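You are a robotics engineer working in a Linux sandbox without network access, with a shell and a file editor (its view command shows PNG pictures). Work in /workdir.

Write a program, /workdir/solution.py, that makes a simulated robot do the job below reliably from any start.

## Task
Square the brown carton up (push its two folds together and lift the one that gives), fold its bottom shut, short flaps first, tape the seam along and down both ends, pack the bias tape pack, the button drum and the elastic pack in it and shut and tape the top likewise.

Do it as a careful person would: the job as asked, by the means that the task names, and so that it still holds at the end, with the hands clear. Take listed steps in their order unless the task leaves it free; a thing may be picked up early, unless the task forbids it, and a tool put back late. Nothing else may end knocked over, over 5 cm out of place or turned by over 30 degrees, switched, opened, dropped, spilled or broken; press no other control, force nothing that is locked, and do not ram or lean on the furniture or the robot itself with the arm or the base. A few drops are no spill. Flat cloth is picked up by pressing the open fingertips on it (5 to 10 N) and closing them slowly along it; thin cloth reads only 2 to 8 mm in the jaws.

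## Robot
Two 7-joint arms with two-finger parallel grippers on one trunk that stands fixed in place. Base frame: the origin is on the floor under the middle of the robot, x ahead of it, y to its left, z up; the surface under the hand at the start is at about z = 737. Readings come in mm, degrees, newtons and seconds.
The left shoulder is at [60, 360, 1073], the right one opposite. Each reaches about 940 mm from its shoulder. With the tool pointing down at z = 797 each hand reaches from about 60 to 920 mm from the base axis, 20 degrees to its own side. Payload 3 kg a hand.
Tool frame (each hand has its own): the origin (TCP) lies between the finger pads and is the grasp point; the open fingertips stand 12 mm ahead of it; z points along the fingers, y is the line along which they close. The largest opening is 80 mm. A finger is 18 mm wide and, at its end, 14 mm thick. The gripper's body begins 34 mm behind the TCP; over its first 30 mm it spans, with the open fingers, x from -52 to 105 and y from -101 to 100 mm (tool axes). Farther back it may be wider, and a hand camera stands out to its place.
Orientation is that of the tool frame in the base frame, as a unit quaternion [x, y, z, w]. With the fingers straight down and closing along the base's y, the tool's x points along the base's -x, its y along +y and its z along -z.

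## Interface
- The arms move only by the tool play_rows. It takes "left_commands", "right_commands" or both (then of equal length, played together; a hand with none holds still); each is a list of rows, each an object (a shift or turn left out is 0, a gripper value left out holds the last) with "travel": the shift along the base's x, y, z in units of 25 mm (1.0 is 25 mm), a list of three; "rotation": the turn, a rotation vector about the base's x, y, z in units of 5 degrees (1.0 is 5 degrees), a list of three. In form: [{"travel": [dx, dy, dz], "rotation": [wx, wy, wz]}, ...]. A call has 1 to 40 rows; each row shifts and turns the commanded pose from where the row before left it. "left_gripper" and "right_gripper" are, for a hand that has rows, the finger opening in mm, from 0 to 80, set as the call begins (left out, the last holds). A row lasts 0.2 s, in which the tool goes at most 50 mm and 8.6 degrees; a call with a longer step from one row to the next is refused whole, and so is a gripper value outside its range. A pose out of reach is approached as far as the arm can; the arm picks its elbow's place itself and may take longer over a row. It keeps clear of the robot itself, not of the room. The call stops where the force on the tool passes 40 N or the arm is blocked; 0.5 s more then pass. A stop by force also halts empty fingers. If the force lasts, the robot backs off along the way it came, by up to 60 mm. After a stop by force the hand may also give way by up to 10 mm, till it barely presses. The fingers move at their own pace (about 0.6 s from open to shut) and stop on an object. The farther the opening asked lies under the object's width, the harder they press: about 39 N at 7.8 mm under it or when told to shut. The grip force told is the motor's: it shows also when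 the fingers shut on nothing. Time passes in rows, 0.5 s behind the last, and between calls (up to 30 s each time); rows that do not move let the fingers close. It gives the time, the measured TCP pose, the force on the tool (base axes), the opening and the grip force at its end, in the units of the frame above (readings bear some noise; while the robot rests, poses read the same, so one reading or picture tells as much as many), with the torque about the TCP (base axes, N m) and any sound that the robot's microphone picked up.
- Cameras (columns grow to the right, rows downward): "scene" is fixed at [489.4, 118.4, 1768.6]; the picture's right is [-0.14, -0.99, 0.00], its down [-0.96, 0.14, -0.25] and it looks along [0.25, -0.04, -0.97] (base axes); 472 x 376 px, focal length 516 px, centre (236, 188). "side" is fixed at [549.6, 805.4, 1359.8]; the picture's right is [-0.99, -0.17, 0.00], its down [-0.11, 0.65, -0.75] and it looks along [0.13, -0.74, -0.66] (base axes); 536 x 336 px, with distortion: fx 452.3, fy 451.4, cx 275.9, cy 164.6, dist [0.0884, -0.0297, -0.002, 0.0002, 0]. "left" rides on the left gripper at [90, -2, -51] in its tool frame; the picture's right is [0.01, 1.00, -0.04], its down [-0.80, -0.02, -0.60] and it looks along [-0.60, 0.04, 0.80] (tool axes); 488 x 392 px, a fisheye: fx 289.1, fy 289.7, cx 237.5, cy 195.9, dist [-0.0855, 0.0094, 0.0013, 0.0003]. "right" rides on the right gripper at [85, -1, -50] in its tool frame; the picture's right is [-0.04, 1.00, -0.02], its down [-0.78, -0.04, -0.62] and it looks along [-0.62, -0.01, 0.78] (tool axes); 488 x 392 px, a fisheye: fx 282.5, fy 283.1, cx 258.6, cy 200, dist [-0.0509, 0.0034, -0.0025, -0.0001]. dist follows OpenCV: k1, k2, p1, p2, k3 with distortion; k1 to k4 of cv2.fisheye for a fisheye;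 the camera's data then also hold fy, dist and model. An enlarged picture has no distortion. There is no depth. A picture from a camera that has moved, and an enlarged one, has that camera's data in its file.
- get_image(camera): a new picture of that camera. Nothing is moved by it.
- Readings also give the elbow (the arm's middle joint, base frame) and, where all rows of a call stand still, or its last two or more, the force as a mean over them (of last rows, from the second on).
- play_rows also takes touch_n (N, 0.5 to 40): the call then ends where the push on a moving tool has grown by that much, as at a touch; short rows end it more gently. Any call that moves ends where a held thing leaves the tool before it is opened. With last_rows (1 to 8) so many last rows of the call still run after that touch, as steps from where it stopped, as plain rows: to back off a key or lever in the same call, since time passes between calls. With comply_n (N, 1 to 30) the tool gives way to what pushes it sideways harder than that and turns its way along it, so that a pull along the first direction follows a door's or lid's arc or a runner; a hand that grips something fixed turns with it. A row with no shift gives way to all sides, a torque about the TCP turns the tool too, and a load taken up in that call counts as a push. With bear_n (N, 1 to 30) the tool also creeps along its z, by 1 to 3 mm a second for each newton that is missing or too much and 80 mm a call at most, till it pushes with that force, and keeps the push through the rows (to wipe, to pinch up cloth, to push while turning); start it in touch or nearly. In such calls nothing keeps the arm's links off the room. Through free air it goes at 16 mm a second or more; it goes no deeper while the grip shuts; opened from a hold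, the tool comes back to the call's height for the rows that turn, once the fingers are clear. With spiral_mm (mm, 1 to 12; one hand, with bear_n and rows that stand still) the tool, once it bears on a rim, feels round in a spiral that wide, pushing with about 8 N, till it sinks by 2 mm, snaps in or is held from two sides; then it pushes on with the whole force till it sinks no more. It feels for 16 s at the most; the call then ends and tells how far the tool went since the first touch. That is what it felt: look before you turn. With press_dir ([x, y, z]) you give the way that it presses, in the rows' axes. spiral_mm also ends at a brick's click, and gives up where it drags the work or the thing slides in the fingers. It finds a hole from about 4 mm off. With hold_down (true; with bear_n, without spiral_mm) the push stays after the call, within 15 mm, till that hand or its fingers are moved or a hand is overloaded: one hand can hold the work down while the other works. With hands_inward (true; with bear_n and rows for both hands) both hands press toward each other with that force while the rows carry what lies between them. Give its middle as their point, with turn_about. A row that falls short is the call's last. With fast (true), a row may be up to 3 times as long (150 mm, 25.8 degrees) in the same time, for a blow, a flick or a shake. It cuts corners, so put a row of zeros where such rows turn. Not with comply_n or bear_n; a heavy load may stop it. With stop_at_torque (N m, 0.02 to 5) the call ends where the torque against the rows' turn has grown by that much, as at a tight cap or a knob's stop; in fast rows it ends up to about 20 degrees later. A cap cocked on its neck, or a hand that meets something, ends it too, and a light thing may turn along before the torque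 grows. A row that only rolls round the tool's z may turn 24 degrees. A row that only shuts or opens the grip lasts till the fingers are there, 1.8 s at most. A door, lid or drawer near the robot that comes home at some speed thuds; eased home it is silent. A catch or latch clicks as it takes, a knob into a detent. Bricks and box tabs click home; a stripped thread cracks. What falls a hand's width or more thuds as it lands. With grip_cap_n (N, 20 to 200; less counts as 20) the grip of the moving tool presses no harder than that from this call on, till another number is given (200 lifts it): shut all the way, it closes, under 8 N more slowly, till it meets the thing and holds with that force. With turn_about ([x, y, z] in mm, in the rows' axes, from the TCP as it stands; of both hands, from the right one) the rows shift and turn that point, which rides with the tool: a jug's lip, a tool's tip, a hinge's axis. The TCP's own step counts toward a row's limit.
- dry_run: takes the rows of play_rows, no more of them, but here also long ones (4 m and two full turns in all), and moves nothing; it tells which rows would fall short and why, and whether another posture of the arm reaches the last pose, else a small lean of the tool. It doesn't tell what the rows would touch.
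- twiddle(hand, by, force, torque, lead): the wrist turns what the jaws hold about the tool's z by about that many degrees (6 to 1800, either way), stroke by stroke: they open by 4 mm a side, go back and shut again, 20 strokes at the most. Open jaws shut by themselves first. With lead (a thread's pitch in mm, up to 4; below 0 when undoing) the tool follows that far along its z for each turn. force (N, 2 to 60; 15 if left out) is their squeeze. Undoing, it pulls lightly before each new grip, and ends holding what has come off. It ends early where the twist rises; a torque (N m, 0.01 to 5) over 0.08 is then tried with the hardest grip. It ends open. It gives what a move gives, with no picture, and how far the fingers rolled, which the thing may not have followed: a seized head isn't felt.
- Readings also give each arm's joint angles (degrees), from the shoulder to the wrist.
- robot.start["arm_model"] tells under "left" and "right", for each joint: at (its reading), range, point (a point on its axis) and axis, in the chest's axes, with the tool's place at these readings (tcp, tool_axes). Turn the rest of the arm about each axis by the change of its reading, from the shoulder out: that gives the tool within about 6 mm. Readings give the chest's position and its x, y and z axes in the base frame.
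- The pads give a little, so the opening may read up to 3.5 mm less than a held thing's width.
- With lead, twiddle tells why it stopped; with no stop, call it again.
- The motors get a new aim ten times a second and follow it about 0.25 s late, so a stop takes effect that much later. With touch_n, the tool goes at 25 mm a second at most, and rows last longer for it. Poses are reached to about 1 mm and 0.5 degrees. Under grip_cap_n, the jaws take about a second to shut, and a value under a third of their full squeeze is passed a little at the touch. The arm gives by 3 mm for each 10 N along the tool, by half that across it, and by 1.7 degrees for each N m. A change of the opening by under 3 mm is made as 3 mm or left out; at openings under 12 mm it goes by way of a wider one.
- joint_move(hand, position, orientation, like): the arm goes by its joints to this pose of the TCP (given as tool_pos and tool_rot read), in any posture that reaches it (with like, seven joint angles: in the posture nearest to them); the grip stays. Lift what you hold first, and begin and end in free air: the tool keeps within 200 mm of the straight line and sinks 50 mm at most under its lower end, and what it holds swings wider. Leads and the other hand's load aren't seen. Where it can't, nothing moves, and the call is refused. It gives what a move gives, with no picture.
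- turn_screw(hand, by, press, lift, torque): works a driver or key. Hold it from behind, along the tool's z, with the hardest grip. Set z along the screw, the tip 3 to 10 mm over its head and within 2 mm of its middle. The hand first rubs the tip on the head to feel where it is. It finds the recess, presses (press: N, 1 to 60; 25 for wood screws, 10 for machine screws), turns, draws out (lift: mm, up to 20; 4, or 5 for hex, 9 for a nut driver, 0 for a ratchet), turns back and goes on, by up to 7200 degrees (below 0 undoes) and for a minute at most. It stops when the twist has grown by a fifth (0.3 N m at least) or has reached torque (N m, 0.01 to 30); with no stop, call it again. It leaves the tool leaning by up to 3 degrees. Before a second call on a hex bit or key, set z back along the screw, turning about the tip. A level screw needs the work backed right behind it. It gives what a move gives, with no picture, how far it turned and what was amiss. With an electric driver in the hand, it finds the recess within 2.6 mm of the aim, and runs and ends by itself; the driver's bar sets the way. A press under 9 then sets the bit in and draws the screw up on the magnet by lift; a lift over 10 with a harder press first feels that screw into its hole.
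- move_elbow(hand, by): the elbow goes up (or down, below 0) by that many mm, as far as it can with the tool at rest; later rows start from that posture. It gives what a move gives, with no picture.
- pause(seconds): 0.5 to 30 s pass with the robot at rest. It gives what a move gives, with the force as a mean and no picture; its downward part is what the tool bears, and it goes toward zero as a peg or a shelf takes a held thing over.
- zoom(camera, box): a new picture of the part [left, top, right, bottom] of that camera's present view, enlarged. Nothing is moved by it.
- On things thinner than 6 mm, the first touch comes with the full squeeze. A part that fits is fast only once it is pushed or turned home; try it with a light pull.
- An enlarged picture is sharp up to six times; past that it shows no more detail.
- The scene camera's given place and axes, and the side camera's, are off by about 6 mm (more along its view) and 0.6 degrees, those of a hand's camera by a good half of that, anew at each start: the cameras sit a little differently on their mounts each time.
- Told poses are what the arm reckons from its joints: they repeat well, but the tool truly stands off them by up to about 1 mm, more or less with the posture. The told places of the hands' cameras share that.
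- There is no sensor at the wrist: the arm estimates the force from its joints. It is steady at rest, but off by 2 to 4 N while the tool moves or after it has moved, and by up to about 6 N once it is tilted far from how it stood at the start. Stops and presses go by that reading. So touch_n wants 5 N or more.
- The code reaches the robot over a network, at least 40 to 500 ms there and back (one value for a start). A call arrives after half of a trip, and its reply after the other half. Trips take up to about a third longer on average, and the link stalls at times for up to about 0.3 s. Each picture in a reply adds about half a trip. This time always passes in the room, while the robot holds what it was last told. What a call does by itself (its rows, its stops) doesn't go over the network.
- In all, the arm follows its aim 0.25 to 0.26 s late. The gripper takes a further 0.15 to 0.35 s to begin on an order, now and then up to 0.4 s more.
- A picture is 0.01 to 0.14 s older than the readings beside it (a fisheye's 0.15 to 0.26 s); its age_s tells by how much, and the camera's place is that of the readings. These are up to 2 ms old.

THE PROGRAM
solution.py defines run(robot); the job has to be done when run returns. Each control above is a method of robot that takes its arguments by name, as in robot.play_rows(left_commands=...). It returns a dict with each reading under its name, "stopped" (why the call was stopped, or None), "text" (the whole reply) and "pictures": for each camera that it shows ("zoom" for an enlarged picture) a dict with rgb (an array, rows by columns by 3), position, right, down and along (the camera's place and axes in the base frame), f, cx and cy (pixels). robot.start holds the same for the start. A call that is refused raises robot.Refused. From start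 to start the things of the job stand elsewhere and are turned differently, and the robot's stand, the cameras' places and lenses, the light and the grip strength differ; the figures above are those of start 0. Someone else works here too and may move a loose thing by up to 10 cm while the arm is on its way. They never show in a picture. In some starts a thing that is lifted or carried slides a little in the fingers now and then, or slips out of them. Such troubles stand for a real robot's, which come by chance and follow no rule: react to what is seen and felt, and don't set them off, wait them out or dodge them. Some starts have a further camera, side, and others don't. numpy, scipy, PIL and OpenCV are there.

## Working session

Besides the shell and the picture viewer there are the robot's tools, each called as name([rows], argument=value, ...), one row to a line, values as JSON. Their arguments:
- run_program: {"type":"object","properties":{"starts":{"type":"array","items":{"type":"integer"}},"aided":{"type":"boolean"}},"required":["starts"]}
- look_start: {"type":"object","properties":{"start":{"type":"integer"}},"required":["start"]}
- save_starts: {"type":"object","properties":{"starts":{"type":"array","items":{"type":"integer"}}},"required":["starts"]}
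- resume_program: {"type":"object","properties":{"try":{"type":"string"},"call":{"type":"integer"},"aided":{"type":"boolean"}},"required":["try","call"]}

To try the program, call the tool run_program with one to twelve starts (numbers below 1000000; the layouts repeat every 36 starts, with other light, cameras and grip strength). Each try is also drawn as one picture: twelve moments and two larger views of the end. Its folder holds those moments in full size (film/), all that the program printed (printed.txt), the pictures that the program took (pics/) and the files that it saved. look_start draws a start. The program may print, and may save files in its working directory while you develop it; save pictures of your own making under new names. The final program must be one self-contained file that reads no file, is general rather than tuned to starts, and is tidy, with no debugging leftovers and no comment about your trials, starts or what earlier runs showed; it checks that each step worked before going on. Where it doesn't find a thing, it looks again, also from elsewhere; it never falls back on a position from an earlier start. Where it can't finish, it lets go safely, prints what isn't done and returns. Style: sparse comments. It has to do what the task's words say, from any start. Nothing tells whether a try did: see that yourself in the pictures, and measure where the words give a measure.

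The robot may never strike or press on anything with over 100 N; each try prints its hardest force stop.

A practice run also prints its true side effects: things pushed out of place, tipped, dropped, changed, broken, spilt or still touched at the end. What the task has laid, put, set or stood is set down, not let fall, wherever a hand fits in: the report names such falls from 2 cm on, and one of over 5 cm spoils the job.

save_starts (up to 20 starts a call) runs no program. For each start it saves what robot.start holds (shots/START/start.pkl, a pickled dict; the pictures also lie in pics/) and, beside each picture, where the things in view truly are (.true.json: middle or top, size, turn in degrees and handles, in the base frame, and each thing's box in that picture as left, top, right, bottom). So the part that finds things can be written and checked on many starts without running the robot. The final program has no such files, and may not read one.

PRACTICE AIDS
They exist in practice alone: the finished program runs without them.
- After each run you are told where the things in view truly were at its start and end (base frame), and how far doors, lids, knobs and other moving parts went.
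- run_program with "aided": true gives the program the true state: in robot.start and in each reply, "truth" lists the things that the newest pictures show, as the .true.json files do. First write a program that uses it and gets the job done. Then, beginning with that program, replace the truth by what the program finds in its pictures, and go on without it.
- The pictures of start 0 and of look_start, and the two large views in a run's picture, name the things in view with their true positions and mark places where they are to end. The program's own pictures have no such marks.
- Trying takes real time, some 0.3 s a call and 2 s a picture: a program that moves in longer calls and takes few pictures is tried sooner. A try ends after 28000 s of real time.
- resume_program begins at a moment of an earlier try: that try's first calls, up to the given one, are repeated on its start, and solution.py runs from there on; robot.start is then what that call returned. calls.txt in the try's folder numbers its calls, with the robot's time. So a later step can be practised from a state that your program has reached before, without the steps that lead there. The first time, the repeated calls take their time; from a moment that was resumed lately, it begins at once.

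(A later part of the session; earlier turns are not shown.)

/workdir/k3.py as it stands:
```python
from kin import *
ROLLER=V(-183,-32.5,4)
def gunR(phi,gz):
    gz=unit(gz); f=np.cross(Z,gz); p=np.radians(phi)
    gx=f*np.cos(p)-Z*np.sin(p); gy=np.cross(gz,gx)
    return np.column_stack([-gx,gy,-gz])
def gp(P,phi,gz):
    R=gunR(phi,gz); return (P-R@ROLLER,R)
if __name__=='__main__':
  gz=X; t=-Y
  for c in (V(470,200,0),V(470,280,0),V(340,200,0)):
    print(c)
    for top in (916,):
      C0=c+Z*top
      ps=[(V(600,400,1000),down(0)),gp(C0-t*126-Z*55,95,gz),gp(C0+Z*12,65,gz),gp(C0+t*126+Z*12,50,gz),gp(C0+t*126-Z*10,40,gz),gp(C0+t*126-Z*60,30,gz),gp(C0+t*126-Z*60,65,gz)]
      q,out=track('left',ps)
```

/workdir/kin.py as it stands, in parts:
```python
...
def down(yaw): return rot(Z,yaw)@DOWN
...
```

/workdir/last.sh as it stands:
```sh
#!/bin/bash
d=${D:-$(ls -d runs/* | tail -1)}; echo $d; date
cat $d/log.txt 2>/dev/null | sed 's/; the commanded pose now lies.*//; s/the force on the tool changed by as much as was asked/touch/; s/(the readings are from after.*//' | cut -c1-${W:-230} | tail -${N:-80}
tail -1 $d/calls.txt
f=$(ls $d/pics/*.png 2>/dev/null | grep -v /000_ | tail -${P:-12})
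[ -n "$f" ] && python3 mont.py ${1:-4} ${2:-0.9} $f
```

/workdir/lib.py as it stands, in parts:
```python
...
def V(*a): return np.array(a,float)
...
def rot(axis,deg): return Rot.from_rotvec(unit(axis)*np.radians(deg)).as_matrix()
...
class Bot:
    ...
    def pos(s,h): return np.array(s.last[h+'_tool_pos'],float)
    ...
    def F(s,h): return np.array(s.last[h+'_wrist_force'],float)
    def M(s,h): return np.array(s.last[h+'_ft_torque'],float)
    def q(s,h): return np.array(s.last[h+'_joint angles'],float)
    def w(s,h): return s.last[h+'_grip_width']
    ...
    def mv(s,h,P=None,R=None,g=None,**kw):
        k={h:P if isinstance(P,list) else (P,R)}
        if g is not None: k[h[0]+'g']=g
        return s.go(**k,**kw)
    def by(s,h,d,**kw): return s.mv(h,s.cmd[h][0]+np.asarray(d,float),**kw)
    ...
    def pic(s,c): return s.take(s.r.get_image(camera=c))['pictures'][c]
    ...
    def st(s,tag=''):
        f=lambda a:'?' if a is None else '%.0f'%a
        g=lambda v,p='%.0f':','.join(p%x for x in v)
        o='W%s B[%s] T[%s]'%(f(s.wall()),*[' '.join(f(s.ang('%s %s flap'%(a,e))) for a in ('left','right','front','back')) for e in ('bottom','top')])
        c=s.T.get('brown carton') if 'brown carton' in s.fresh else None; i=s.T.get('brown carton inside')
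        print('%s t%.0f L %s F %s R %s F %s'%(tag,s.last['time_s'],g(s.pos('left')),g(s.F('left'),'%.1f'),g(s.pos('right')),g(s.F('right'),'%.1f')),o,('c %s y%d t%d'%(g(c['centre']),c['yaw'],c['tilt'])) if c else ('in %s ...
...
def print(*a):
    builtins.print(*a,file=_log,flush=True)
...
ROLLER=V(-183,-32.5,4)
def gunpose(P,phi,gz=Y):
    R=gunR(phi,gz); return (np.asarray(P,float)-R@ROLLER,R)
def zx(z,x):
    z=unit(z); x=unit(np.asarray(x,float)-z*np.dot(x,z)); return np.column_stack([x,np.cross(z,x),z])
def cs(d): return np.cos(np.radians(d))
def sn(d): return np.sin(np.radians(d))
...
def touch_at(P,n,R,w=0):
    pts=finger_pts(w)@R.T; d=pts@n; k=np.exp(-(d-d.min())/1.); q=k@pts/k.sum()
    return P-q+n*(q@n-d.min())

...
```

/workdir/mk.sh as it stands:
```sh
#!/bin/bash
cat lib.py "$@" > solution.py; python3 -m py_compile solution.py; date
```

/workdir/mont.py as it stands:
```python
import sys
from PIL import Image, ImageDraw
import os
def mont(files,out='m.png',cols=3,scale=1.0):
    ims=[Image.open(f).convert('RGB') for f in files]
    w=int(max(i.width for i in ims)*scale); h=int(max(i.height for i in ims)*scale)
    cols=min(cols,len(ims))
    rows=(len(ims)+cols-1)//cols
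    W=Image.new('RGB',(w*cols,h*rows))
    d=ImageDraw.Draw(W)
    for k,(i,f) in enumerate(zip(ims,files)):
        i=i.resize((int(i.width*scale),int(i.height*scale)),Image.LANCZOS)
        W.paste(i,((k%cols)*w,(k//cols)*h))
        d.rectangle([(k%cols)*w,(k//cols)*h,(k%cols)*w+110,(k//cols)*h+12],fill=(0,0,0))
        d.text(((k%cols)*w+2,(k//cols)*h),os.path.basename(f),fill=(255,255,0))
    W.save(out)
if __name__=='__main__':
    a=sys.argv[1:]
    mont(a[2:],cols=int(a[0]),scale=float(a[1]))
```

resume_program(try="019_start0", call=96, aided=true)

```text
start 0: the program ran to its end; ended at 176 s after 32 calls; force stops 0; side effects: post carton front bottom is still touched; tape gun is still touched; post carton back bottom is still touched; picture: runs/024_start0/film.png
truly, at the start (base frame, mm): brown carton middle [676.0, 270.0, 739.0], turned -92.0 degrees; bias tape pack middle [707.0, -217.0, 765.0], turned -46.0 degrees; brown carton inside top [631.0, 272.0, 816.0], turned -92.0 degrees; button drum middle [677.0, -121.0, 766.0], turned -99.0 degrees; elastic pack middle [766.0, -140.0, 764.0], turned 176.0 degrees; brown carton left bottom flap middle [592.0, 309.0, 745.0], turned to 0.0 degrees (shut 90.0, open 0.0); brown carton front bottom flap middle [587.0, 274.0, 739.0], turned to 0.0 degrees (shut 90.0, open 0.0); brown carton left wall middle [677.0, 305.0, 745.0], turned to 2.0 degrees (shut 90.0, open 0.0); brown carton back bottom flap middle [581.0, 124.0, 748.0], turned to 0.0 degrees (shut 90.0, open 0.0); brown carton right bottom flap middle [583.0, 89.0, 741.0], turned to -0.0 degrees (shut 90.0, open 0.0); brown carton back wall middle [669.0, 120.0, 748.0], turned to 178.0 degrees (shut 90.0, open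 0.0); brown carton left top flap middle [762.0, 301.0, 745.0], turned to 0.0 degrees (shut 90.0, open 0.0); brown carton front top flap middle [765.0, 266.0, 739.0], turned to 0.0 degrees (shut 90.0, open 0.0); order board middle [725.0, -175.0, 743.0], turned -99.0 degrees; brown carton right wall middle [668.0, 85.0, 741.0], turned to 2.0 degrees (shut 90.0, open 0.0); small yellow t-shirt middle [645.0, -415.0, 790.0], its own corners (two of the hem, then the upper outer ends) [[634.0, -493.0, 760.0], [640.0, -421.0, 760.0], [752.0, -387.0, 760.0], [559.0, -453.0, 760.0]], the middle of its top edge [685.0, -337.0, 764.0], 20% lying open
truly, at the end (base frame, mm): brown carton middle [571.0, 75.0, 863.0], turned 12.0 degrees; bias tape pack middle [712.0, -230.0, 765.0], turned -41.0 degrees; brown carton inside top [555.0, 151.0, 907.0], turned 12.0 degrees; button drum middle [674.0, -138.0, 766.0], turned -94.0 degrees; elastic pack middle [764.0, -150.0, 764.0], turned -179.0 degrees; brown carton front bottom flap middle [566.0, 101.0, 942.0], turned to 41.9 degrees (shut 90.0, open 0.0); brown carton right bottom flap middle [628.0, 167.0, 912.0], turned to 87.0 degrees (shut 90.0, open 0.0); red tape gun middle [639.0, 445.0, 1095.0], turned 10.0 degrees; brown carton back bottom flap middle [546.0, 202.0, 942.0], turned to 41.6 degrees (shut 90.0, open 0.0); brown carton right wall middle [665.0, 175.0, 863.0], turned to 89.1 degrees (shut 90.0, open 0.0); brown carton left bottom flap middle [484.0, 135.0, 912.0], turned to 87.0 degrees (shut 90.0, open 0.0); brown carton back wall middle [541.0, 226.0, 862.0], turned to 90.9 degrees (shut 90.0, open 0.0); brown carton right top flap middle [665.0, 174.0, 778.0], turned to 0.1 degrees (shut 90.0, open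 0.0); brown carton left wall middle [447.0, 127.0, 863.0], turned to 89.1 degrees (shut 90.0, open 0.0); brown carton back top flap middle [542.0, 218.0, 774.0], turned to 11.9 degrees (shut 90.0, open 0.0); brown carton left top flap middle [447.0, 127.0, 778.0], turned to 0.0 degrees (shut 90.0, open 0.0)
truly, parts that move: brown carton left bottom flap turns from 90 (shut) to 0 (open) degrees: 0 at the start, 0 to 90.2 on the way, 87 at the end; brown carton front bottom flap turns from 90 (shut) to 0 (open) degrees: 0 at the start, -0.5 to 41.9 on the way, 41.9 at the end; brown carton left wall turns from 90 (shut) to 0 (open) degrees: 2 at the start, 2 to 89.1 on the way, 89.1 at the end; brown carton back bottom flap turns from 90 (shut) to 0 (open) degrees: 0 at the start, 0 to 75.4 on the way, 41.6 at the end; brown carton right bottom flap turns from 90 (shut) to 0 (open) degrees: -0 at the start, -0 to 90.2 on the way, 87 at the end; brown carton back wall turns from 90 (shut) to 0 (open) degrees: 178 at the start, 90.9 to 178 on the way, 90.9 at the end; brown carton left top flap turns from 90 (shut) to 0 (open) degrees: 0 at the start, 0 to 0 on the way, 0 at the end; brown carton front top flap turns from 90 (shut) to 0 (open) degrees: 0 at the start, -3.6 to 3.2 on the way, -3.6 at the end
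```

```bash
cd /workdir && P=9 ./last.sh 3 1.0
```

```text
runs/024_start0
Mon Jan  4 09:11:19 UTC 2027
grip t134 L 524,218,940 F 5.2,-1.8,6.7 R 424,80,976 F 2.2,0.0,-1.4 W89 B[88 88 -0 65] T[-0 0 -0 1] c 425,126,864 y-90 t90
3.3
rel t139 L 544,274,963 F 5.3,-1.7,1.0 R 424,80,976 F 1.9,-0.5,-1.3 W89 B[84 86 -0 33] T[-0 0 0 1] c 425,126,864 y-90 t90
yawed t146 L 560,380,1000 F 3.2,-1.9,1.5 R 623,42,976 F 1.0,-0.7,-1.2 W89 B[84 86 -0 32] T[? 0 -0 1] c 577,35,864 y10 t90
back t150 L 556,165,943 F 2.9,1.1,10.6 R 622,41,976 F 1.8,-2.2,0.3 W89 B[87 88 0 63] T[? 0 1 -0] c 577,33,864 y10 t90
open t152 L 556,164,943 F 3.3,0.0,10.5 R 622,43,976 F 3.9,-0.4,0.1 W89 B[87 88 1 60] T[? 0 3 -1] c 578,29,864 y10 t90
0 t154 L 556,164,943 F 2.7,0.7,11.2 R 618,66,983 F 2.4,-4.2,-2.3 W89 B[87 88 5 60] T[? 0 1 -1] c 578,29,864 y10 t90
15 t154 L 556,165,943 F 3.7,2.9,9.9 R 616,80,984 F 2.1,-6.1,-0.1 W89 B[87 89 12 64] T[? 0 1 2] c 578,34,865 y10 t91
30 t155 L 556,164,943 F 3.8,1.7,8.3 R 614,96,981 F 1.3,-6.7,4.6 W89 B[88 89 13 71] T[? 0 -0 13] c 575,48,864 y10 t91
45 t156 L 556,164,942 F 3.6,1.6,6.9 R 612,107,972 F 2.1,-5.1,5.5 W88 B[88 89 11 74] T[? 0 -0 19] c 574,62,864 y11 t92
62 t158 L 556,165,942 F 3.7,3.0,5.4 R 610,118,962 F 0.3,-6.1,9.4 W88 B[88 89 24 75] T[? 0 -1 19] c 573,65,864 y11 t92
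20 t159 L 556,165,942 F 3.2,2.6,5.7 R 611,118,952 F 3.9,-5.6,14.3 W88 B[88 89 33 75] T[0 0 -1 19] c 573,65,864 y11 t91
left off t161 L 545,221,946 F 3.5,-1.9,1.9 R 611,118,952 F 3.6,-5.9,14.3 W88 B[88 89 33 70] T[0 0 -2 19] c 573,65,864 y11 t92
shut t162 L 544,222,946 F 3.0,-0.8,1.9 R 610,121,940 F 0.0,-2.9,29.5 W89 B[87 87 39 41] T[0 0 -4 11] c 571,74,863 y12 t90
21.9
[  0.4  -1.8  -6.7 116.4  -0.3  65.4   4. ]
ready t176 L 600,421,1100 F 1.5,-0.3,-2.3 R 611,121,937 F 1.5,-1.7,25.0 W89 B[87 87 42 42] T[0 0 ? 12] c 571,75,863 y12 t90
[  0.4  -1.8  -6.7 116.4  -0.3  65.4   4. ] [  24.4   42.6   22.9   78.8  -17.8   61.8 -139.6]
{'name': 'brown carton left wall', 'centre': [447.0, 127.0, 863.0], 'moves': 'turns', 'axis': [0.0, 0.01, 1.0], 'pivot': [433.0, 201.0, 862.0], 'now': 89.1, 'shut_open': [90.0, 0.0]}
{'name': 'brown carton back wall', 'centre': [541.0, 226.0, 862.0], 'moves': 'turns', 'axis': [0.0, 0.01, 1.0], 'pivot': [649.0, 248.0, 862.0], 'now': 90.9, 'shut_open': [90.0, 0.0]}
{'name': 'brown carton right wall', 'centre': [665.0, 175.0, 863.0], 'moves': 'turns', 'axis': [0.0, 0.01, 1.0], 'pivot': [678.0, 101.0, 863.0], 'now': 89.1, 'shut_open': [90.0, 0.0]}
128 176.2 s get_image
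```

View /workdir/m.png

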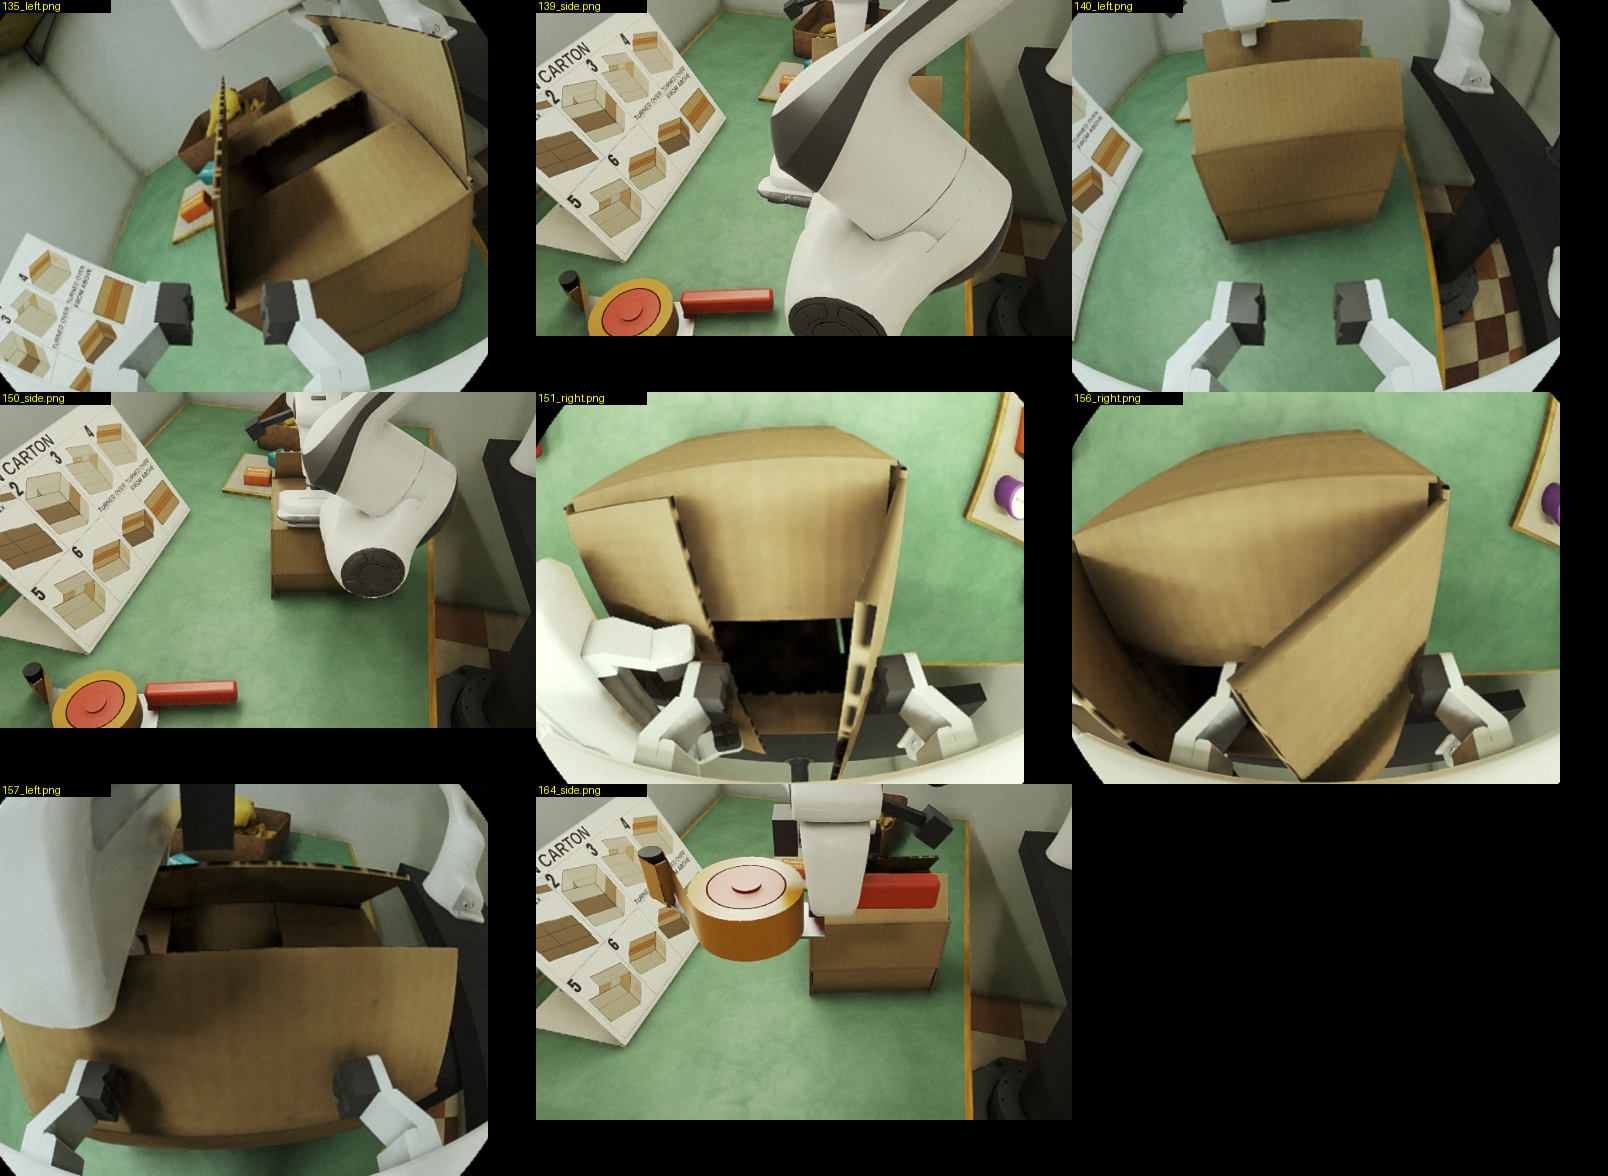

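```bash
cd /workdir && sed -n 95,112p runs/024_start0/calls.txt | cut -c1-120; cat exp/e15.py exp/e16.py; cat k6.py
```

```text
95 126.1 s get_image
96 127.9 s play_rows
97 130.9 s play_rows
98 132.2 s play_rows
99 134.2 s play_rows
100 135.7 s play_rows
101 137.9 s play_rows
102 139.3 s play_rows
103 139.3 s get_image
104 141.0 s play_rows
105 145.8 s play_rows
106 145.8 s get_image
107 146.0 s get_image
108 147.7 s play_rows
109 149.9 s play_rows
110 152.1 s play_rows
111 153.5 s play_rows
112 154.4 s play_rows
def run(robot):
    b=Bot(robot); c=V(463,246.5,910); u=rot(Z,-86.3)@X; v=np.cross(Z,u)
    def B(a,bb,w): return c+u*a+v*bb+Z*w
    A=np.array([u,v,Z])
    def st(t):
        print(t,'roller',A@(b.pos('left')+b.R('left')@ROLLER-c),'F',A@b.F('left'),'M%.2f'%(b.M('left')@v),'FR',A@b.F('right'),b.w('left'))
    def g(a,w,phi): return gunpose(B(a,0,w),phi,v)
    b.mv('right',V(459,214,924),step=3); b.st('hold')
    b.mv('left',*g(-135,-50,105),step=10,still=2); st('near')
    for p in ((-120,-50,105),(-120,-20,105),(-120,3,105),(-119,12,105),(-114,18,105),(-100,18,105),(-95,14,105),(-70,13,105),(-50,13,105)):
        b.mv('left',*g(*p),step=6,still=2); st(p)
    b.by('right',Z*30,step=15,g=54); b.st('off')
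    RS=zx(-Z*cs(35)+v*sn(35),-v); P=touch_at(B(20,-56,6),Z,RS)
    b.mv('right',B(90,-70,60),RS,g=40); b.mv('right',P+Z*12,step=20); b.mv('right',P-Z*9,step=4); b.st('side'); b.pic('side')
    for p in ((-10,13,105),(40,13,100),(80,13,90),(108,14,80),(108,14,60),(110,15,38),(118,12,38),(121,4,38),(120,-10,36),(120,-30,34),(120,-50,34)):
        b.mv('left',*g(*p),step=8,turn=5,still=2); st(p)
    b.st(''); b.pic('side'); b.pic('right'); print(b.q('left'),b.q('right'))
def run(robot):
    b=Bot(robot); c=V(463,246.5,910); u=rot(Z,-86.3)@X; v=np.cross(Z,u)
    def B(a,bb,w): return c+u*a+v*bb+Z*w
    A=np.array([u,v,Z])
    def st(t):
        print(t,'roller',A@(b.pos('left')+b.R('left')@ROLLER-c),'F',A@b.F('left'),'M%.2f'%(b.M('left')@v),b.w('left'),'box',A@(V(*b.T['brown carton']['centre'])-c))
    def g(a,w,phi): return gunpose(B(a,0,w),phi,v)
    b.mv('right',B(120,-80,90)); b.mv('right',*campose('right',V(250,-120,950),B(114,0,-20),Z)); b.pic('right'); b.pic('side')
    for p in ((-10,13,100),(40,13,95),(80,13,90),(104,14,80),(106,14,60),(110,15,38),(118,12,38),(123,4,38),(123,-10,36),(120,-30,34),(117,-50,34)):
        b.mv('left',*g(*p),step=8,turn=5,still=2); st(p)
    hzoom(b,'right',B(114,0,-10),110); zat(b,'side',B(60,0,0),130)
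    for p in ((117,-50,45),(117,-50,55),(117,-50,65),(117,-50,75),(140,-50,75),(170,-30,75)):
        b.mv('left',*g(*p),step=8,turn=5,still=2); st(p); hzoom(b,'right',B(114,0,-10),110)
from kin import *
from k3 import gp
v=rot(Z,100)@X; u=-np.cross(Z,v); C0=V(565,110,916)
ps=[(V(780,470,920),down(12)),(V(600,420,1100),down(10)),gp(C0-u*160+v*120+Z*40,60,v),gp(C0-u*140+Z*30,85,v),gp(C0-u*140-Z*50,85,v),gp(C0-u*126+Z*12,85,v),gp(C0-u*85+Z*12,100,v),gp(C0+u*108+Z*12,80,v),gp(C0+u*112+Z*12,42,v),gp(C0+u*126-Z*50,40,v),gp(C0+u*220+Z*0,85,v)]
track('left',ps)
```

```bash
cd /workdir && cat > exp/e18.py <<'E'
def run(robot):
    b=Bot(robot); c=V(563.6,110.8,910); v=rot(Z,100)@X; u=np.cross(v,Z)
    def B(a,bb,w): return c+u*a+v*bb+Z*w
    RB=zx(-v*sn(80)-Z*cs(80),Z)
    b.mv('left',touch_at(B(20,100,-12),v,RB),RB,g=80); b.mv('left',touch_at(B(20,79,-12),v,RB),step=8); b.st('back')
    b.mv('right',g=80,still=4); b.st('open')
    RH=zx(-Z,u)
    def hold(vv,w,at=45): return B(at,vv,w+12),RH
    def near(vv,w,t):
        z=-Z*cs(t)+v*sn(t); return B(45,vv,w)-z*12+(v*cs(t)+Z*sn(t))*40,zx(z,u)
    for a in ((-82,62,5),(-63,64,15),(-48,59,20),(-40,48,20),(-32.5,41,15),(-35.5,35.5,0),(-40,20,0)):
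        b.mv('right',*near(*a),step=8); b.st(a)
    b.pic('side'); b.pic('right')
    b.mv('right',*hold(0,18),g=56,still=3); b.st(20)
    b.mv('right',*hold(0,-3),step=5); b.st('shut'); b.pic('right'); b.pic('left')
    b.by('left',v*60+Z*5,step=15); b.st('left off')
    R=down(12); P=V(816,498,737+33)+rot(Z,12)@V(-42,-18,0)
    b.mv('left',[(B(0,220,60),RB),(P+Z*120,R)],g=50); b.mv('left',P,step=20); b.mv('left',g=0,still=5); print(b.w('left'))
    b.mv('left',P+Z*150,step=25); b.mv('left',V(600,420,1100),down(10),step=25); print(b.q('left'))
    b.pic('side'); b.st('ready'); print(b.q('left'),b.q('right'))
    for t in b.T.values():
        if 'wall' in t['name']: print(t)
E
./mk.sh exp/e18.py
```

```text
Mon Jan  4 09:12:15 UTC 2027
```

resume_program(try="024_start0", call=107, aided=true)

```text
start 0: the program ran to its end; ended at 179 s after 23 calls; force stops 1, the hardest at 41 N; side effects: post carton back bottom is still touched; post carton front bottom is still touched; tape gun is still touched; picture: runs/025_start0/film.png
truly, at the start (base frame, mm): brown carton middle [676.0, 270.0, 739.0], turned -92.0 degrees; bias tape pack middle [707.0, -217.0, 765.0], turned -46.0 degrees; brown carton inside top [631.0, 272.0, 816.0], turned -92.0 degrees; button drum middle [677.0, -121.0, 766.0], turned -99.0 degrees; elastic pack middle [766.0, -140.0, 764.0], turned 176.0 degrees; brown carton left bottom flap middle [592.0, 309.0, 745.0], turned to 0.0 degrees (shut 90.0, open 0.0); brown carton front bottom flap middle [587.0, 274.0, 739.0], turned to 0.0 degrees (shut 90.0, open 0.0); brown carton left wall middle [677.0, 305.0, 745.0], turned to 2.0 degrees (shut 90.0, open 0.0); brown carton back bottom flap middle [581.0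, 124.0, 748.0], turned to 0.0 degrees (shut 90.0, open 0.0); brown carton right bottom flap middle [583.0, 89.0, 741.0], turned to -0.0 degrees (shut 90.0, open 0.0); brown carton back wall middle [669.0, 120.0, 748.0], turned to 178.0 degrees (shut 90.0, open 0.0); brown carton left top flap middle [762.0, 301.0, 745.0], turned to 0.0 degrees (shut 90.0, open 0.0); brown carton front top flap middle [765.0, 266.0, 739.0], turned to 0.0 degrees (shut 90.0, open 0.0); order board middle [725.0, -175.0, 743.0], turned -99.0 degrees; brown carton right wall middle [668.0, 85.0, 741.0], turned to 2.0 degrees (shut 90.0, open 0.0); small yellow t-shirt middle [645.0, -415.0, 790.0], its own corners (two of the hem, then the upper outer ends) [[634.0, -493.0, 760.0], [640.0, -421.0, 760.0], [752.0, -387.0, 760.0], [559.0, -453.0, 760.0]], the middle of its top edge [685.0, -337.0, 764.0], 20% lying open
truly, at the end (base frame, mm): brown carton middle [578.0, 53.0, 864.0], turned 11.0 degrees; bias tape pack middle [712.0, -230.0, 765.0], turned -41.0 degrees; brown carton inside top [563.0, 128.0, 908.0], turned 11.0 degrees; button drum middle [674.0, -138.0, 766.0], turned -94.0 degrees; elastic pack middle [764.0, -150.0, 764.0], turned -179.0 degrees; brown carton right bottom flap middle [637.0, 144.0, 910.0], turned to 90.0 degrees (shut 90.0, open 0.0); brown carton front bottom flap middle [570.0, 90.0, 914.0], turned to 90.3 degrees (shut 90.0, open 0.0); red tape gun middle [638.0, 453.0, 1096.0], turned 11.0 degrees; brown carton back bottom flap middle [559.0, 167.0, 914.0], turned to 90.3 degrees (shut 90.0, open 0.0); brown carton right wall middle [674.0, 150.0, 864.0], turned to 88.3 degrees (shut 90.0, open 0.0); brown carton left bottom flap middle [493.0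, 113.0, 910.0], turned to 90.0 degrees (shut 90.0, open 0.0); brown carton back wall middle [552.0, 204.0, 864.0], turned to 91.7 degrees (shut 90.0, open 0.0); brown carton right top flap middle [674.0, 150.0, 779.0], turned to 0.1 degrees (shut 90.0, open 0.0); brown carton left wall middle [455.0, 107.0, 864.0], turned to 88.3 degrees (shut 90.0, open 0.0); brown carton back top flap middle [552.0, 202.0, 775.0], turned to 3.5 degrees (shut 90.0, open 0.0); brown carton left top flap middle [455.0, 107.0, 779.0], turned to -0.0 degrees (shut 90.0, open 0.0)
truly, parts that move: brown carton left bottom flap turns from 90 (shut) to 0 (open) degrees: 0 at the start, 0 to 90 on the way, 90 at the end; brown carton front bottom flap turns from 90 (shut) to 0 (open) degrees: 0 at the start, -0.5 to 90.3 on the way, 90.3 at the end; brown carton left wall turns from 90 (shut) to 0 (open) degrees: 2 at the start, 2 to 89.1 on the way, 88.3 at the end; brown carton back bottom flap turns from 90 (shut) to 0 (open) degrees: 0 at the start, 0 to 90.3 on the way, 90.3 at the end; brown carton right bottom flap turns from 90 (shut) to 0 (open) degrees: -0 at the start, -0 to 90 on the way, 90 at the end; brown carton back wall turns from 90 (shut) to 0 (open) degrees: 178 at the start, 90.1 to 178 on the way, 91.7 at the end; brown carton left top flap turns from 90 (shut) to 0 (open) degrees: 0 at the start, 0 to 0 on the way, -0 at the end; brown carton front top flap turns from 90 (shut) to 0 (open) degrees: 0 at the start, -0.3 to 1.8 on the way, 1.8 at the end
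```

```bash
cd /workdir && P=9 ./last.sh 3 1.0
```

```text
runs/025_start0
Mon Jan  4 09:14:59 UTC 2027
back t149 L 567,205,892 F 3.3,1.7,1.9 R 623,42,976 F 2.2,-0.9,-1.5 W89 B[84 86 -0 32] T[? 0 -0 1] c 577,35,864 y10 t90
open t151 L 567,205,892 F 3.9,1.0,2.2 R 622,42,976 F 1.3,-0.1,-1.5 W89 B[83 86 -0 32] T[? 0 -0 1] c 577,35,864 y10 t90
(-82, 62, 5) t153 L 568,205,892 F 5.1,-0.1,2.0 R 616,77,987 F 1.6,-0.3,-1.0 W89 B[83 86 -0 32] T[? 0 -0 1] c 577,34,864 y10 t90
(-63, 64, 15) t154 L 567,207,892 F 2.8,2.1,3.0 R 614,90,997 F 3.4,-5.5,1.1 W89 B[83 86 10 32] T[? 0 -0 0] c 578,36,867 y10 t91
(-48, 59, 20) t155 L 567,208,892 F 2.2,4.3,2.9 R 613,101,997 F 5.1,-6.6,2.8 W89 B[84 85 22 31] T[? 0 -0 1] c 578,38,868 y10 t91
(-40, 48, 20) t156 L 567,208,892 F 1.9,4.3,3.9 R 612,109,989 F 7.1,-7.6,6.3 W90 B[85 85 32 29] T[? 0 -0 4] c 579,38,864 y10 t90
(-32.5, 41, 15) t157 L 567,209,892 F 1.2,5.3,2.4 R 610,118,981 F 1.0,-10.8,12.9 W89 B[87 86 41 30] T[? 0 0 4] c 578,39,864 y10 t90
   >> stopped in row 2 (right hand): the force on the tool passed its limit at 41 N 
(-35.5, 35.5, 0) t158 L 566,218,890 F 1.4,4.8,0.7 R 614,118,983 F 4.3,0.0,3.6 W90 B[85 86 25 38] T[? 0 0 2] c 583,47,873 y12 t94
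(-40, 20, 0) t160 L 566,221,890 F 0.3,12.5,2.3 R 611,114,945 F 4.8,-12.0,11.3 W88 B[88 89 43 74] T[? 0 2 2] c 578,51,864 y11 t90
20 t161 L 566,220,890 F 1.2,11.5,2.7 R 610,114,941 F 5.5,-10.8,9.0 W88 B[89 89 64 80] T[-0 0 ? 2] c 578,50,864 y11 t90
shut t163 L 567,219,891 F 3.3,9.2,1.4 R 610,117,928 F 0.6,-10.2,20.8 W88 B[90 90 90 90] T[-0 0 ? 1] c 578,49,864 y11 t90
left off t165 L 555,273,896 F 5.2,-1.7,2.2 R 610,120,928 F 3.9,-3.1,18.5 W88 B[90 90 90 90] T[? 0 ? 3] c 578,52,864 y11 t90
21.9
[ -0.3  -1.7  -7.  116.4   0.1  65.1   3.4]
ready t178 L 600,429,1099 F 1.1,1.5,-3.4 R 610,120,928 F 4.9,-2.5,17.7 W88 B[90 90 90 90] T[-0 0 ? 4] c 578,53,864 y11 t90
[ -0.3  -1.7  -7.  116.4   0.1  65.1   3.4] [  25.    42.9   22.    79.5  -17.5   60.7 -139.5]
{'name': 'brown carton right wall', 'centre': [674.0, 150.0, 864.0], 'moves': 'turns', 'axis': [0.0, 0.0, 1.0], 'pivot': [685.0, 76.0, 864.0], 'now': 88.3, 'shut_open': [90.0, 0.0]}
{'name': 'brown carton back wall', 'centre': [552.0, 204.0, 864.0], 'moves': 'turns', 'axis': [0.0, 0.0, 1.0], 'pivot': [660.0, 224.0, 864.0], 'now': 91.7, 'shut_open': [90.0, 0.0]}
{'name': 'brown carton left wall', 'centre': [455.0, 107.0, 864.0], 'moves': 'turns', 'axis': [0.0, 0.0, 1.0], 'pivot': [444.0, 181.0, 864.0], 'now': 88.3, 'shut_open': [90.0, 0.0]}
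130 178.6 s get_image
```

View /workdir/m.png

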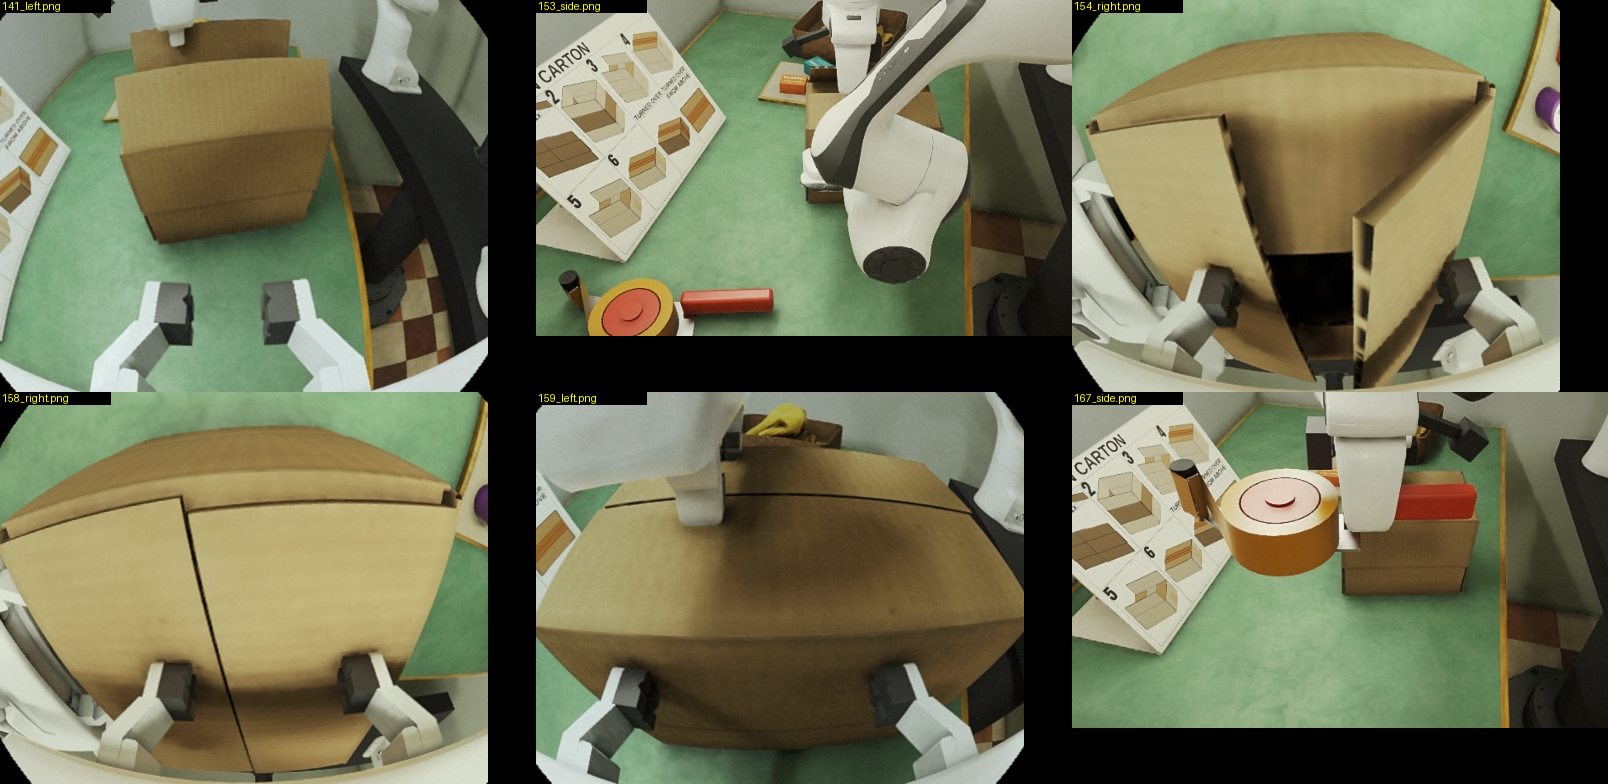

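```bash
cd /workdir && cat > exp/e19.py <<'E'
def run(robot):
    b=Bot(robot); c=V(564.5,128.5,910); u=rot(Z,11.1)@X; v=np.cross(Z,u)
    def B(a,bb,w): return c+u*a+v*bb+Z*w
    A=np.array([u,v,Z])
    def st(t):
        print(t,'roller',A@(b.pos('left')+b.R('left')@ROLLER-c),'F',A@b.F('left'),'M%.2f'%(b.M('left')@v),'FR',A@b.F('right'),b.w('left'),'box',A@(V(*b.T['brown carton']['centre'])-c))
    def g(a,w,phi,vv=0): return gunpose(B(a,vv,w),phi,v)
    b.mv('left',[g(-160,46,60,120),g(-145,36,85),g(-140,-50,85)],step=20,still=2); st('near'); print(b.q('left')); b.pic('side')
    for p in ((-120,-50,85),(-120,-20,85),(-120,3,85),(-119,12,85),(-114,18,90),(-100,18,95),(-95,14,100),(-70,13,100),(-50,13,100)):
        b.mv('left',*g(*p),step=6,still=2); st(p)
    print(b.q('left'),b.q('right')); b.pic('side'); b.pic('scene')
    b.by('right',Z*30,step=15,g=54); b.st('off')
    RS=zx(-Z*cs(35)+v*sn(35),-v); P=touch_at(B(20,-56,6),Z,RS)
    b.mv('right',B(70,-90,60),RS,g=60); b.mv('right',P+Z*12,step=20); b.mv('right',P-Z*9,step=4); b.st('side'); b.pic('side'); b.pic('right')
    for p in ((-10,13,100),(40,13,95),(80,13,90),(108,14,80),(108,14,60),(110,15,40),(118,12,40),(121,4,40),(120,-10,40),(120,-30,40),(120,-50,40)):
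        b.mv('left',*g(*p),step=8,turn=5,still=2); st(p)
    b.st(''); b.pic('side'); b.pic('right'); b.pic('scene'); print(b.q('left'),b.q('right'))
    for p in ((124,-55,50),(130,-62,60),(135,-70,70),(138,-80,80),(145,-90,85),(170,-80,85),(220,0,85)):
        b.mv('left',*g(*p),step=8,turn=5,still=2); st(p)
    b.pic('scene'); b.pic('side'); print(b.q('left'),b.q('right'))
E
./mk.sh exp/e19.py
```

```text
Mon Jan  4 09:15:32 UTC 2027
```

resume_program(try="025_start0", call=130, aided=true)

```text
start 0: the program crashed; ended at 183 s after 1 calls; force stops 1, the hardest at 41 N; side effects: post carton back bottom is still touched; post carton front bottom is still touched; picture: runs/026_start0/film.png
truly, at the start (base frame, mm): brown carton middle [676.0, 270.0, 739.0], turned -92.0 degrees; bias tape pack middle [707.0, -217.0, 765.0], turned -46.0 degrees; brown carton inside top [631.0, 272.0, 816.0], turned -92.0 degrees; button drum middle [677.0, -121.0, 766.0], turned -99.0 degrees; elastic pack middle [766.0, -140.0, 764.0], turned 176.0 degrees; brown carton left bottom flap middle [592.0, 309.0, 745.0], turned to 0.0 degrees (shut 90.0, open 0.0); brown carton front bottom flap middle [587.0, 274.0, 739.0], turned to 0.0 degrees (shut 90.0, open 0.0); brown carton left wall middle [677.0, 305.0, 745.0], turned to 2.0 degrees (shut 90.0, open 0.0); brown carton back bottom flap middle [581.0, 124.0, 748.0], turned to 0.0 degrees (shut 90.0, open 0.0); brown carton right bottom flap middle [583.0, 89.0, 741.0], turned to -0.0 degrees (shut 90.0, open 0.0); brown carton back wall middle [669.0, 120.0, 748.0], turned to 178.0 degrees (shut 90.0, open 0.0); brown carton left top flap middle [762.0, 301.0, 745.0], turned to 0.0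 degrees (shut 90.0, open 0.0); brown carton front top flap middle [765.0, 266.0, 739.0], turned to 0.0 degrees (shut 90.0, open 0.0); order board middle [725.0, -175.0, 743.0], turned -99.0 degrees; brown carton right wall middle [668.0, 85.0, 741.0], turned to 2.0 degrees (shut 90.0, open 0.0); small yellow t-shirt middle [645.0, -415.0, 790.0], its own corners (two of the hem, then the upper outer ends) [[634.0, -493.0, 760.0], [640.0, -421.0, 760.0], [752.0, -387.0, 760.0], [559.0, -453.0, 760.0]], the middle of its top edge [685.0, -337.0, 764.0], 20% lying open
truly, at the end (base frame, mm): brown carton middle [578.0, 54.0, 864.0], turned 11.0 degrees; bias tape pack middle [712.0, -230.0, 765.0], turned -41.0 degrees; brown carton inside top [563.0, 129.0, 908.0], turned 11.0 degrees; button drum middle [674.0, -138.0, 766.0], turned -94.0 degrees; elastic pack middle [764.0, -150.0, 764.0], turned -179.0 degrees; brown carton right bottom flap middle [637.0, 144.0, 911.0], turned to 89.6 degrees (shut 90.0, open 0.0); brown carton front bottom flap middle [571.0, 91.0, 919.0], turned to 82.5 degrees (shut 90.0, open 0.0); brown carton back bottom flap middle [560.0, 168.0, 917.0], turned to 86.5 degrees (shut 90.0, open 0.0); brown carton right wall middle [675.0, 151.0, 864.0], turned to 88.4 degrees (shut 90.0, open 0.0); brown carton left bottom flap middle [493.0, 114.0, 911.0], turned to 89.4 degrees (shut 90.0, open 0.0); brown carton back wall middle [552.0, 205.0, 864.0], turned to 91.6 degrees (shut 90.0, open 0.0); brown carton right top flap middle [675.0, 151.0, 779.0], turned to 0.1 degrees (shut 90.0, open 0.0); brown carton left wall middle [455.0, 108.0, 864.0], turned to 88.4 degrees (shut 90.0, open 0.0); brown carton back top flap middle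 [553.0, 203.0, 775.0], turned to 3.2 degrees (shut 90.0, open 0.0); brown carton left top flap middle [455.0, 108.0, 779.0], turned to -0.0 degrees (shut 90.0, open 0.0); order board middle [726.0, -188.0, 743.0], turned -94.0 degrees
truly, parts that move: brown carton left bottom flap turns from 90 (shut) to 0 (open) degrees: 0 at the start, 0 to 90 on the way, 89.4 at the end; brown carton front bottom flap turns from 90 (shut) to 0 (open) degrees: 0 at the start, -0.3 to 90.3 on the way, 82.5 at the end; brown carton left wall turns from 90 (shut) to 0 (open) degrees: 2 at the start, 2 to 89.9 on the way, 88.4 at the end; brown carton back bottom flap turns from 90 (shut) to 0 (open) degrees: 0 at the start, 0 to 90.3 on the way, 86.5 at the end; brown carton right bottom flap turns from 90 (shut) to 0 (open) degrees: -0 at the start, -0 to 90 on the way, 89.6 at the end; brown carton back wall turns from 90 (shut) to 0 (open) degrees: 178 at the start, 90.1 to 178 on the way, 91.6 at the end; brown carton left top flap turns from 90 (shut) to 0 (open) degrees: 0 at the start, 0 to 0 on the way, -0 at the end; brown carton front top flap turns from 90 (shut) to 0 (open) degrees: 0 at the start, -0.3 to 2.6 on the way, -0.3 at the end
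Traceback (most recent call last):
  File "solution.py", line 161, in run
    b.mv('left',[g(-160,46,60,120),g(-145,36,85),g(-140,-50,85)],step=20,still=2); st('near'); print(b.q('left')); b.pic('side')
    ~~~~^^^^^^^^^^^^^^^^^^^^^^^^^^^^^^^^^^^^^^^^^^^^^^^^^^^^^^^^^^^^^^^^^^^^^^^^^
  File "solution.py", line 71, in mv
    return s.go(**k,**kw)
           ~~~~^^^^^^^^^^
  File "solution.py", line 63, in go
    s.sync(paths); print('q',s.q('left'),s.q('right')); raise RuntimeError('reach')
                                                        ^^^^^^^^^^^^^^^^^^^^^^^^^^^
RuntimeError: reach
```

```bash
cd /workdir && P=10 ./last.sh 4 0.9
```

```text
runs/026_start0
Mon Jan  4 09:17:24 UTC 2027
   >> left hand out of reach, approached as far as the arm can: row 25 (row 25: the arm would meet the other arm; short by 10.0 mm and 2.0 degrees)
q [  7.2 -30.5   5.3 162.2 107.9  74.9  53.2] [  24.9   42.6   22.2   79.4  -17.4   60.9 -139.5]
131 183.4 s play_rows
```

View /workdir/m.png

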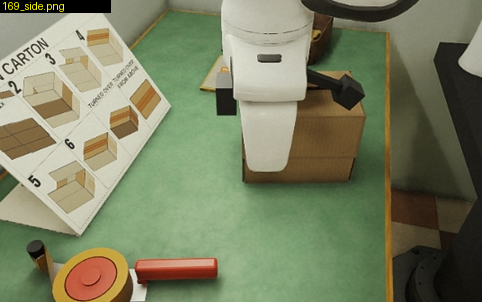

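View /workdir/runs/026_start0/film.png

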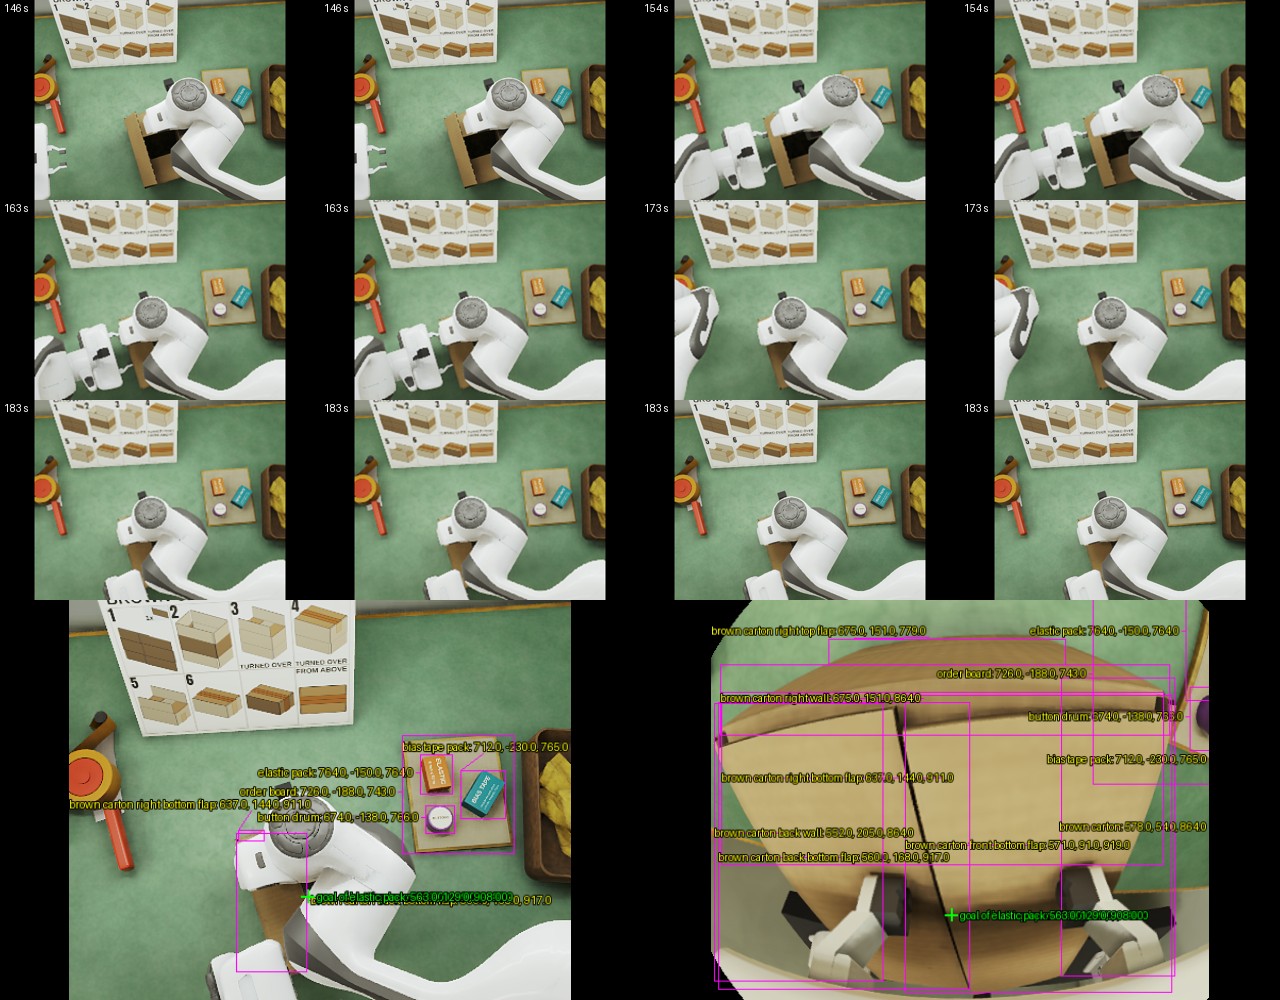

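```bash
cd /workdir && cat runs/026_start0/q.txt; tail -3 runs/025_start0/q.txt; ls runs/026_start0/pics; diff <(cut -c1-100 runs/026_start0/calls.txt) <(cut -c1-100 runs/025_start0/calls.txt) | head -30
```

```text
177.8 [ 599.  428. 1042.] [  0.   1.  -7. 122.   0.  56.   3.] [610. 121. 932.] [  25.   43.   22.   79.  -17.   61. -140.]
183.4 [ 408.  112. 1132.] [  7. -30.   5. 162. 108.  75.  53.] [610. 121. 932.] [  25.   43.   22.   79.  -17.   61. -140.]
173.0 [777. 480. 770.] [-5. 55. -6. 80.  7. 45. -1.] [610. 120. 928.] [  25.   43.   22.   80.  -18.   61. -140.]
174.9 [777. 481. 920.] [-5. 41. -7. 81.  6. 58. -0.] [609. 120. 928.] [  25.   43.   22.   80.  -18.   61. -140.]
178.5 [ 600.  429. 1099.] [ -0.  -2.  -7. 116.   0.  65.   3.] [610. 120. 928.] [  25.   43.   22.   80.  -18.   61. -140.]
169_side.json
169_side.png
129,131c129,130
< 129 177.7 s play_rows
< 130 177.8 s get_image
< 131 183.4 s play_rows
---
> 129 178.5 s play_rows
> 130 178.6 s get_image
```

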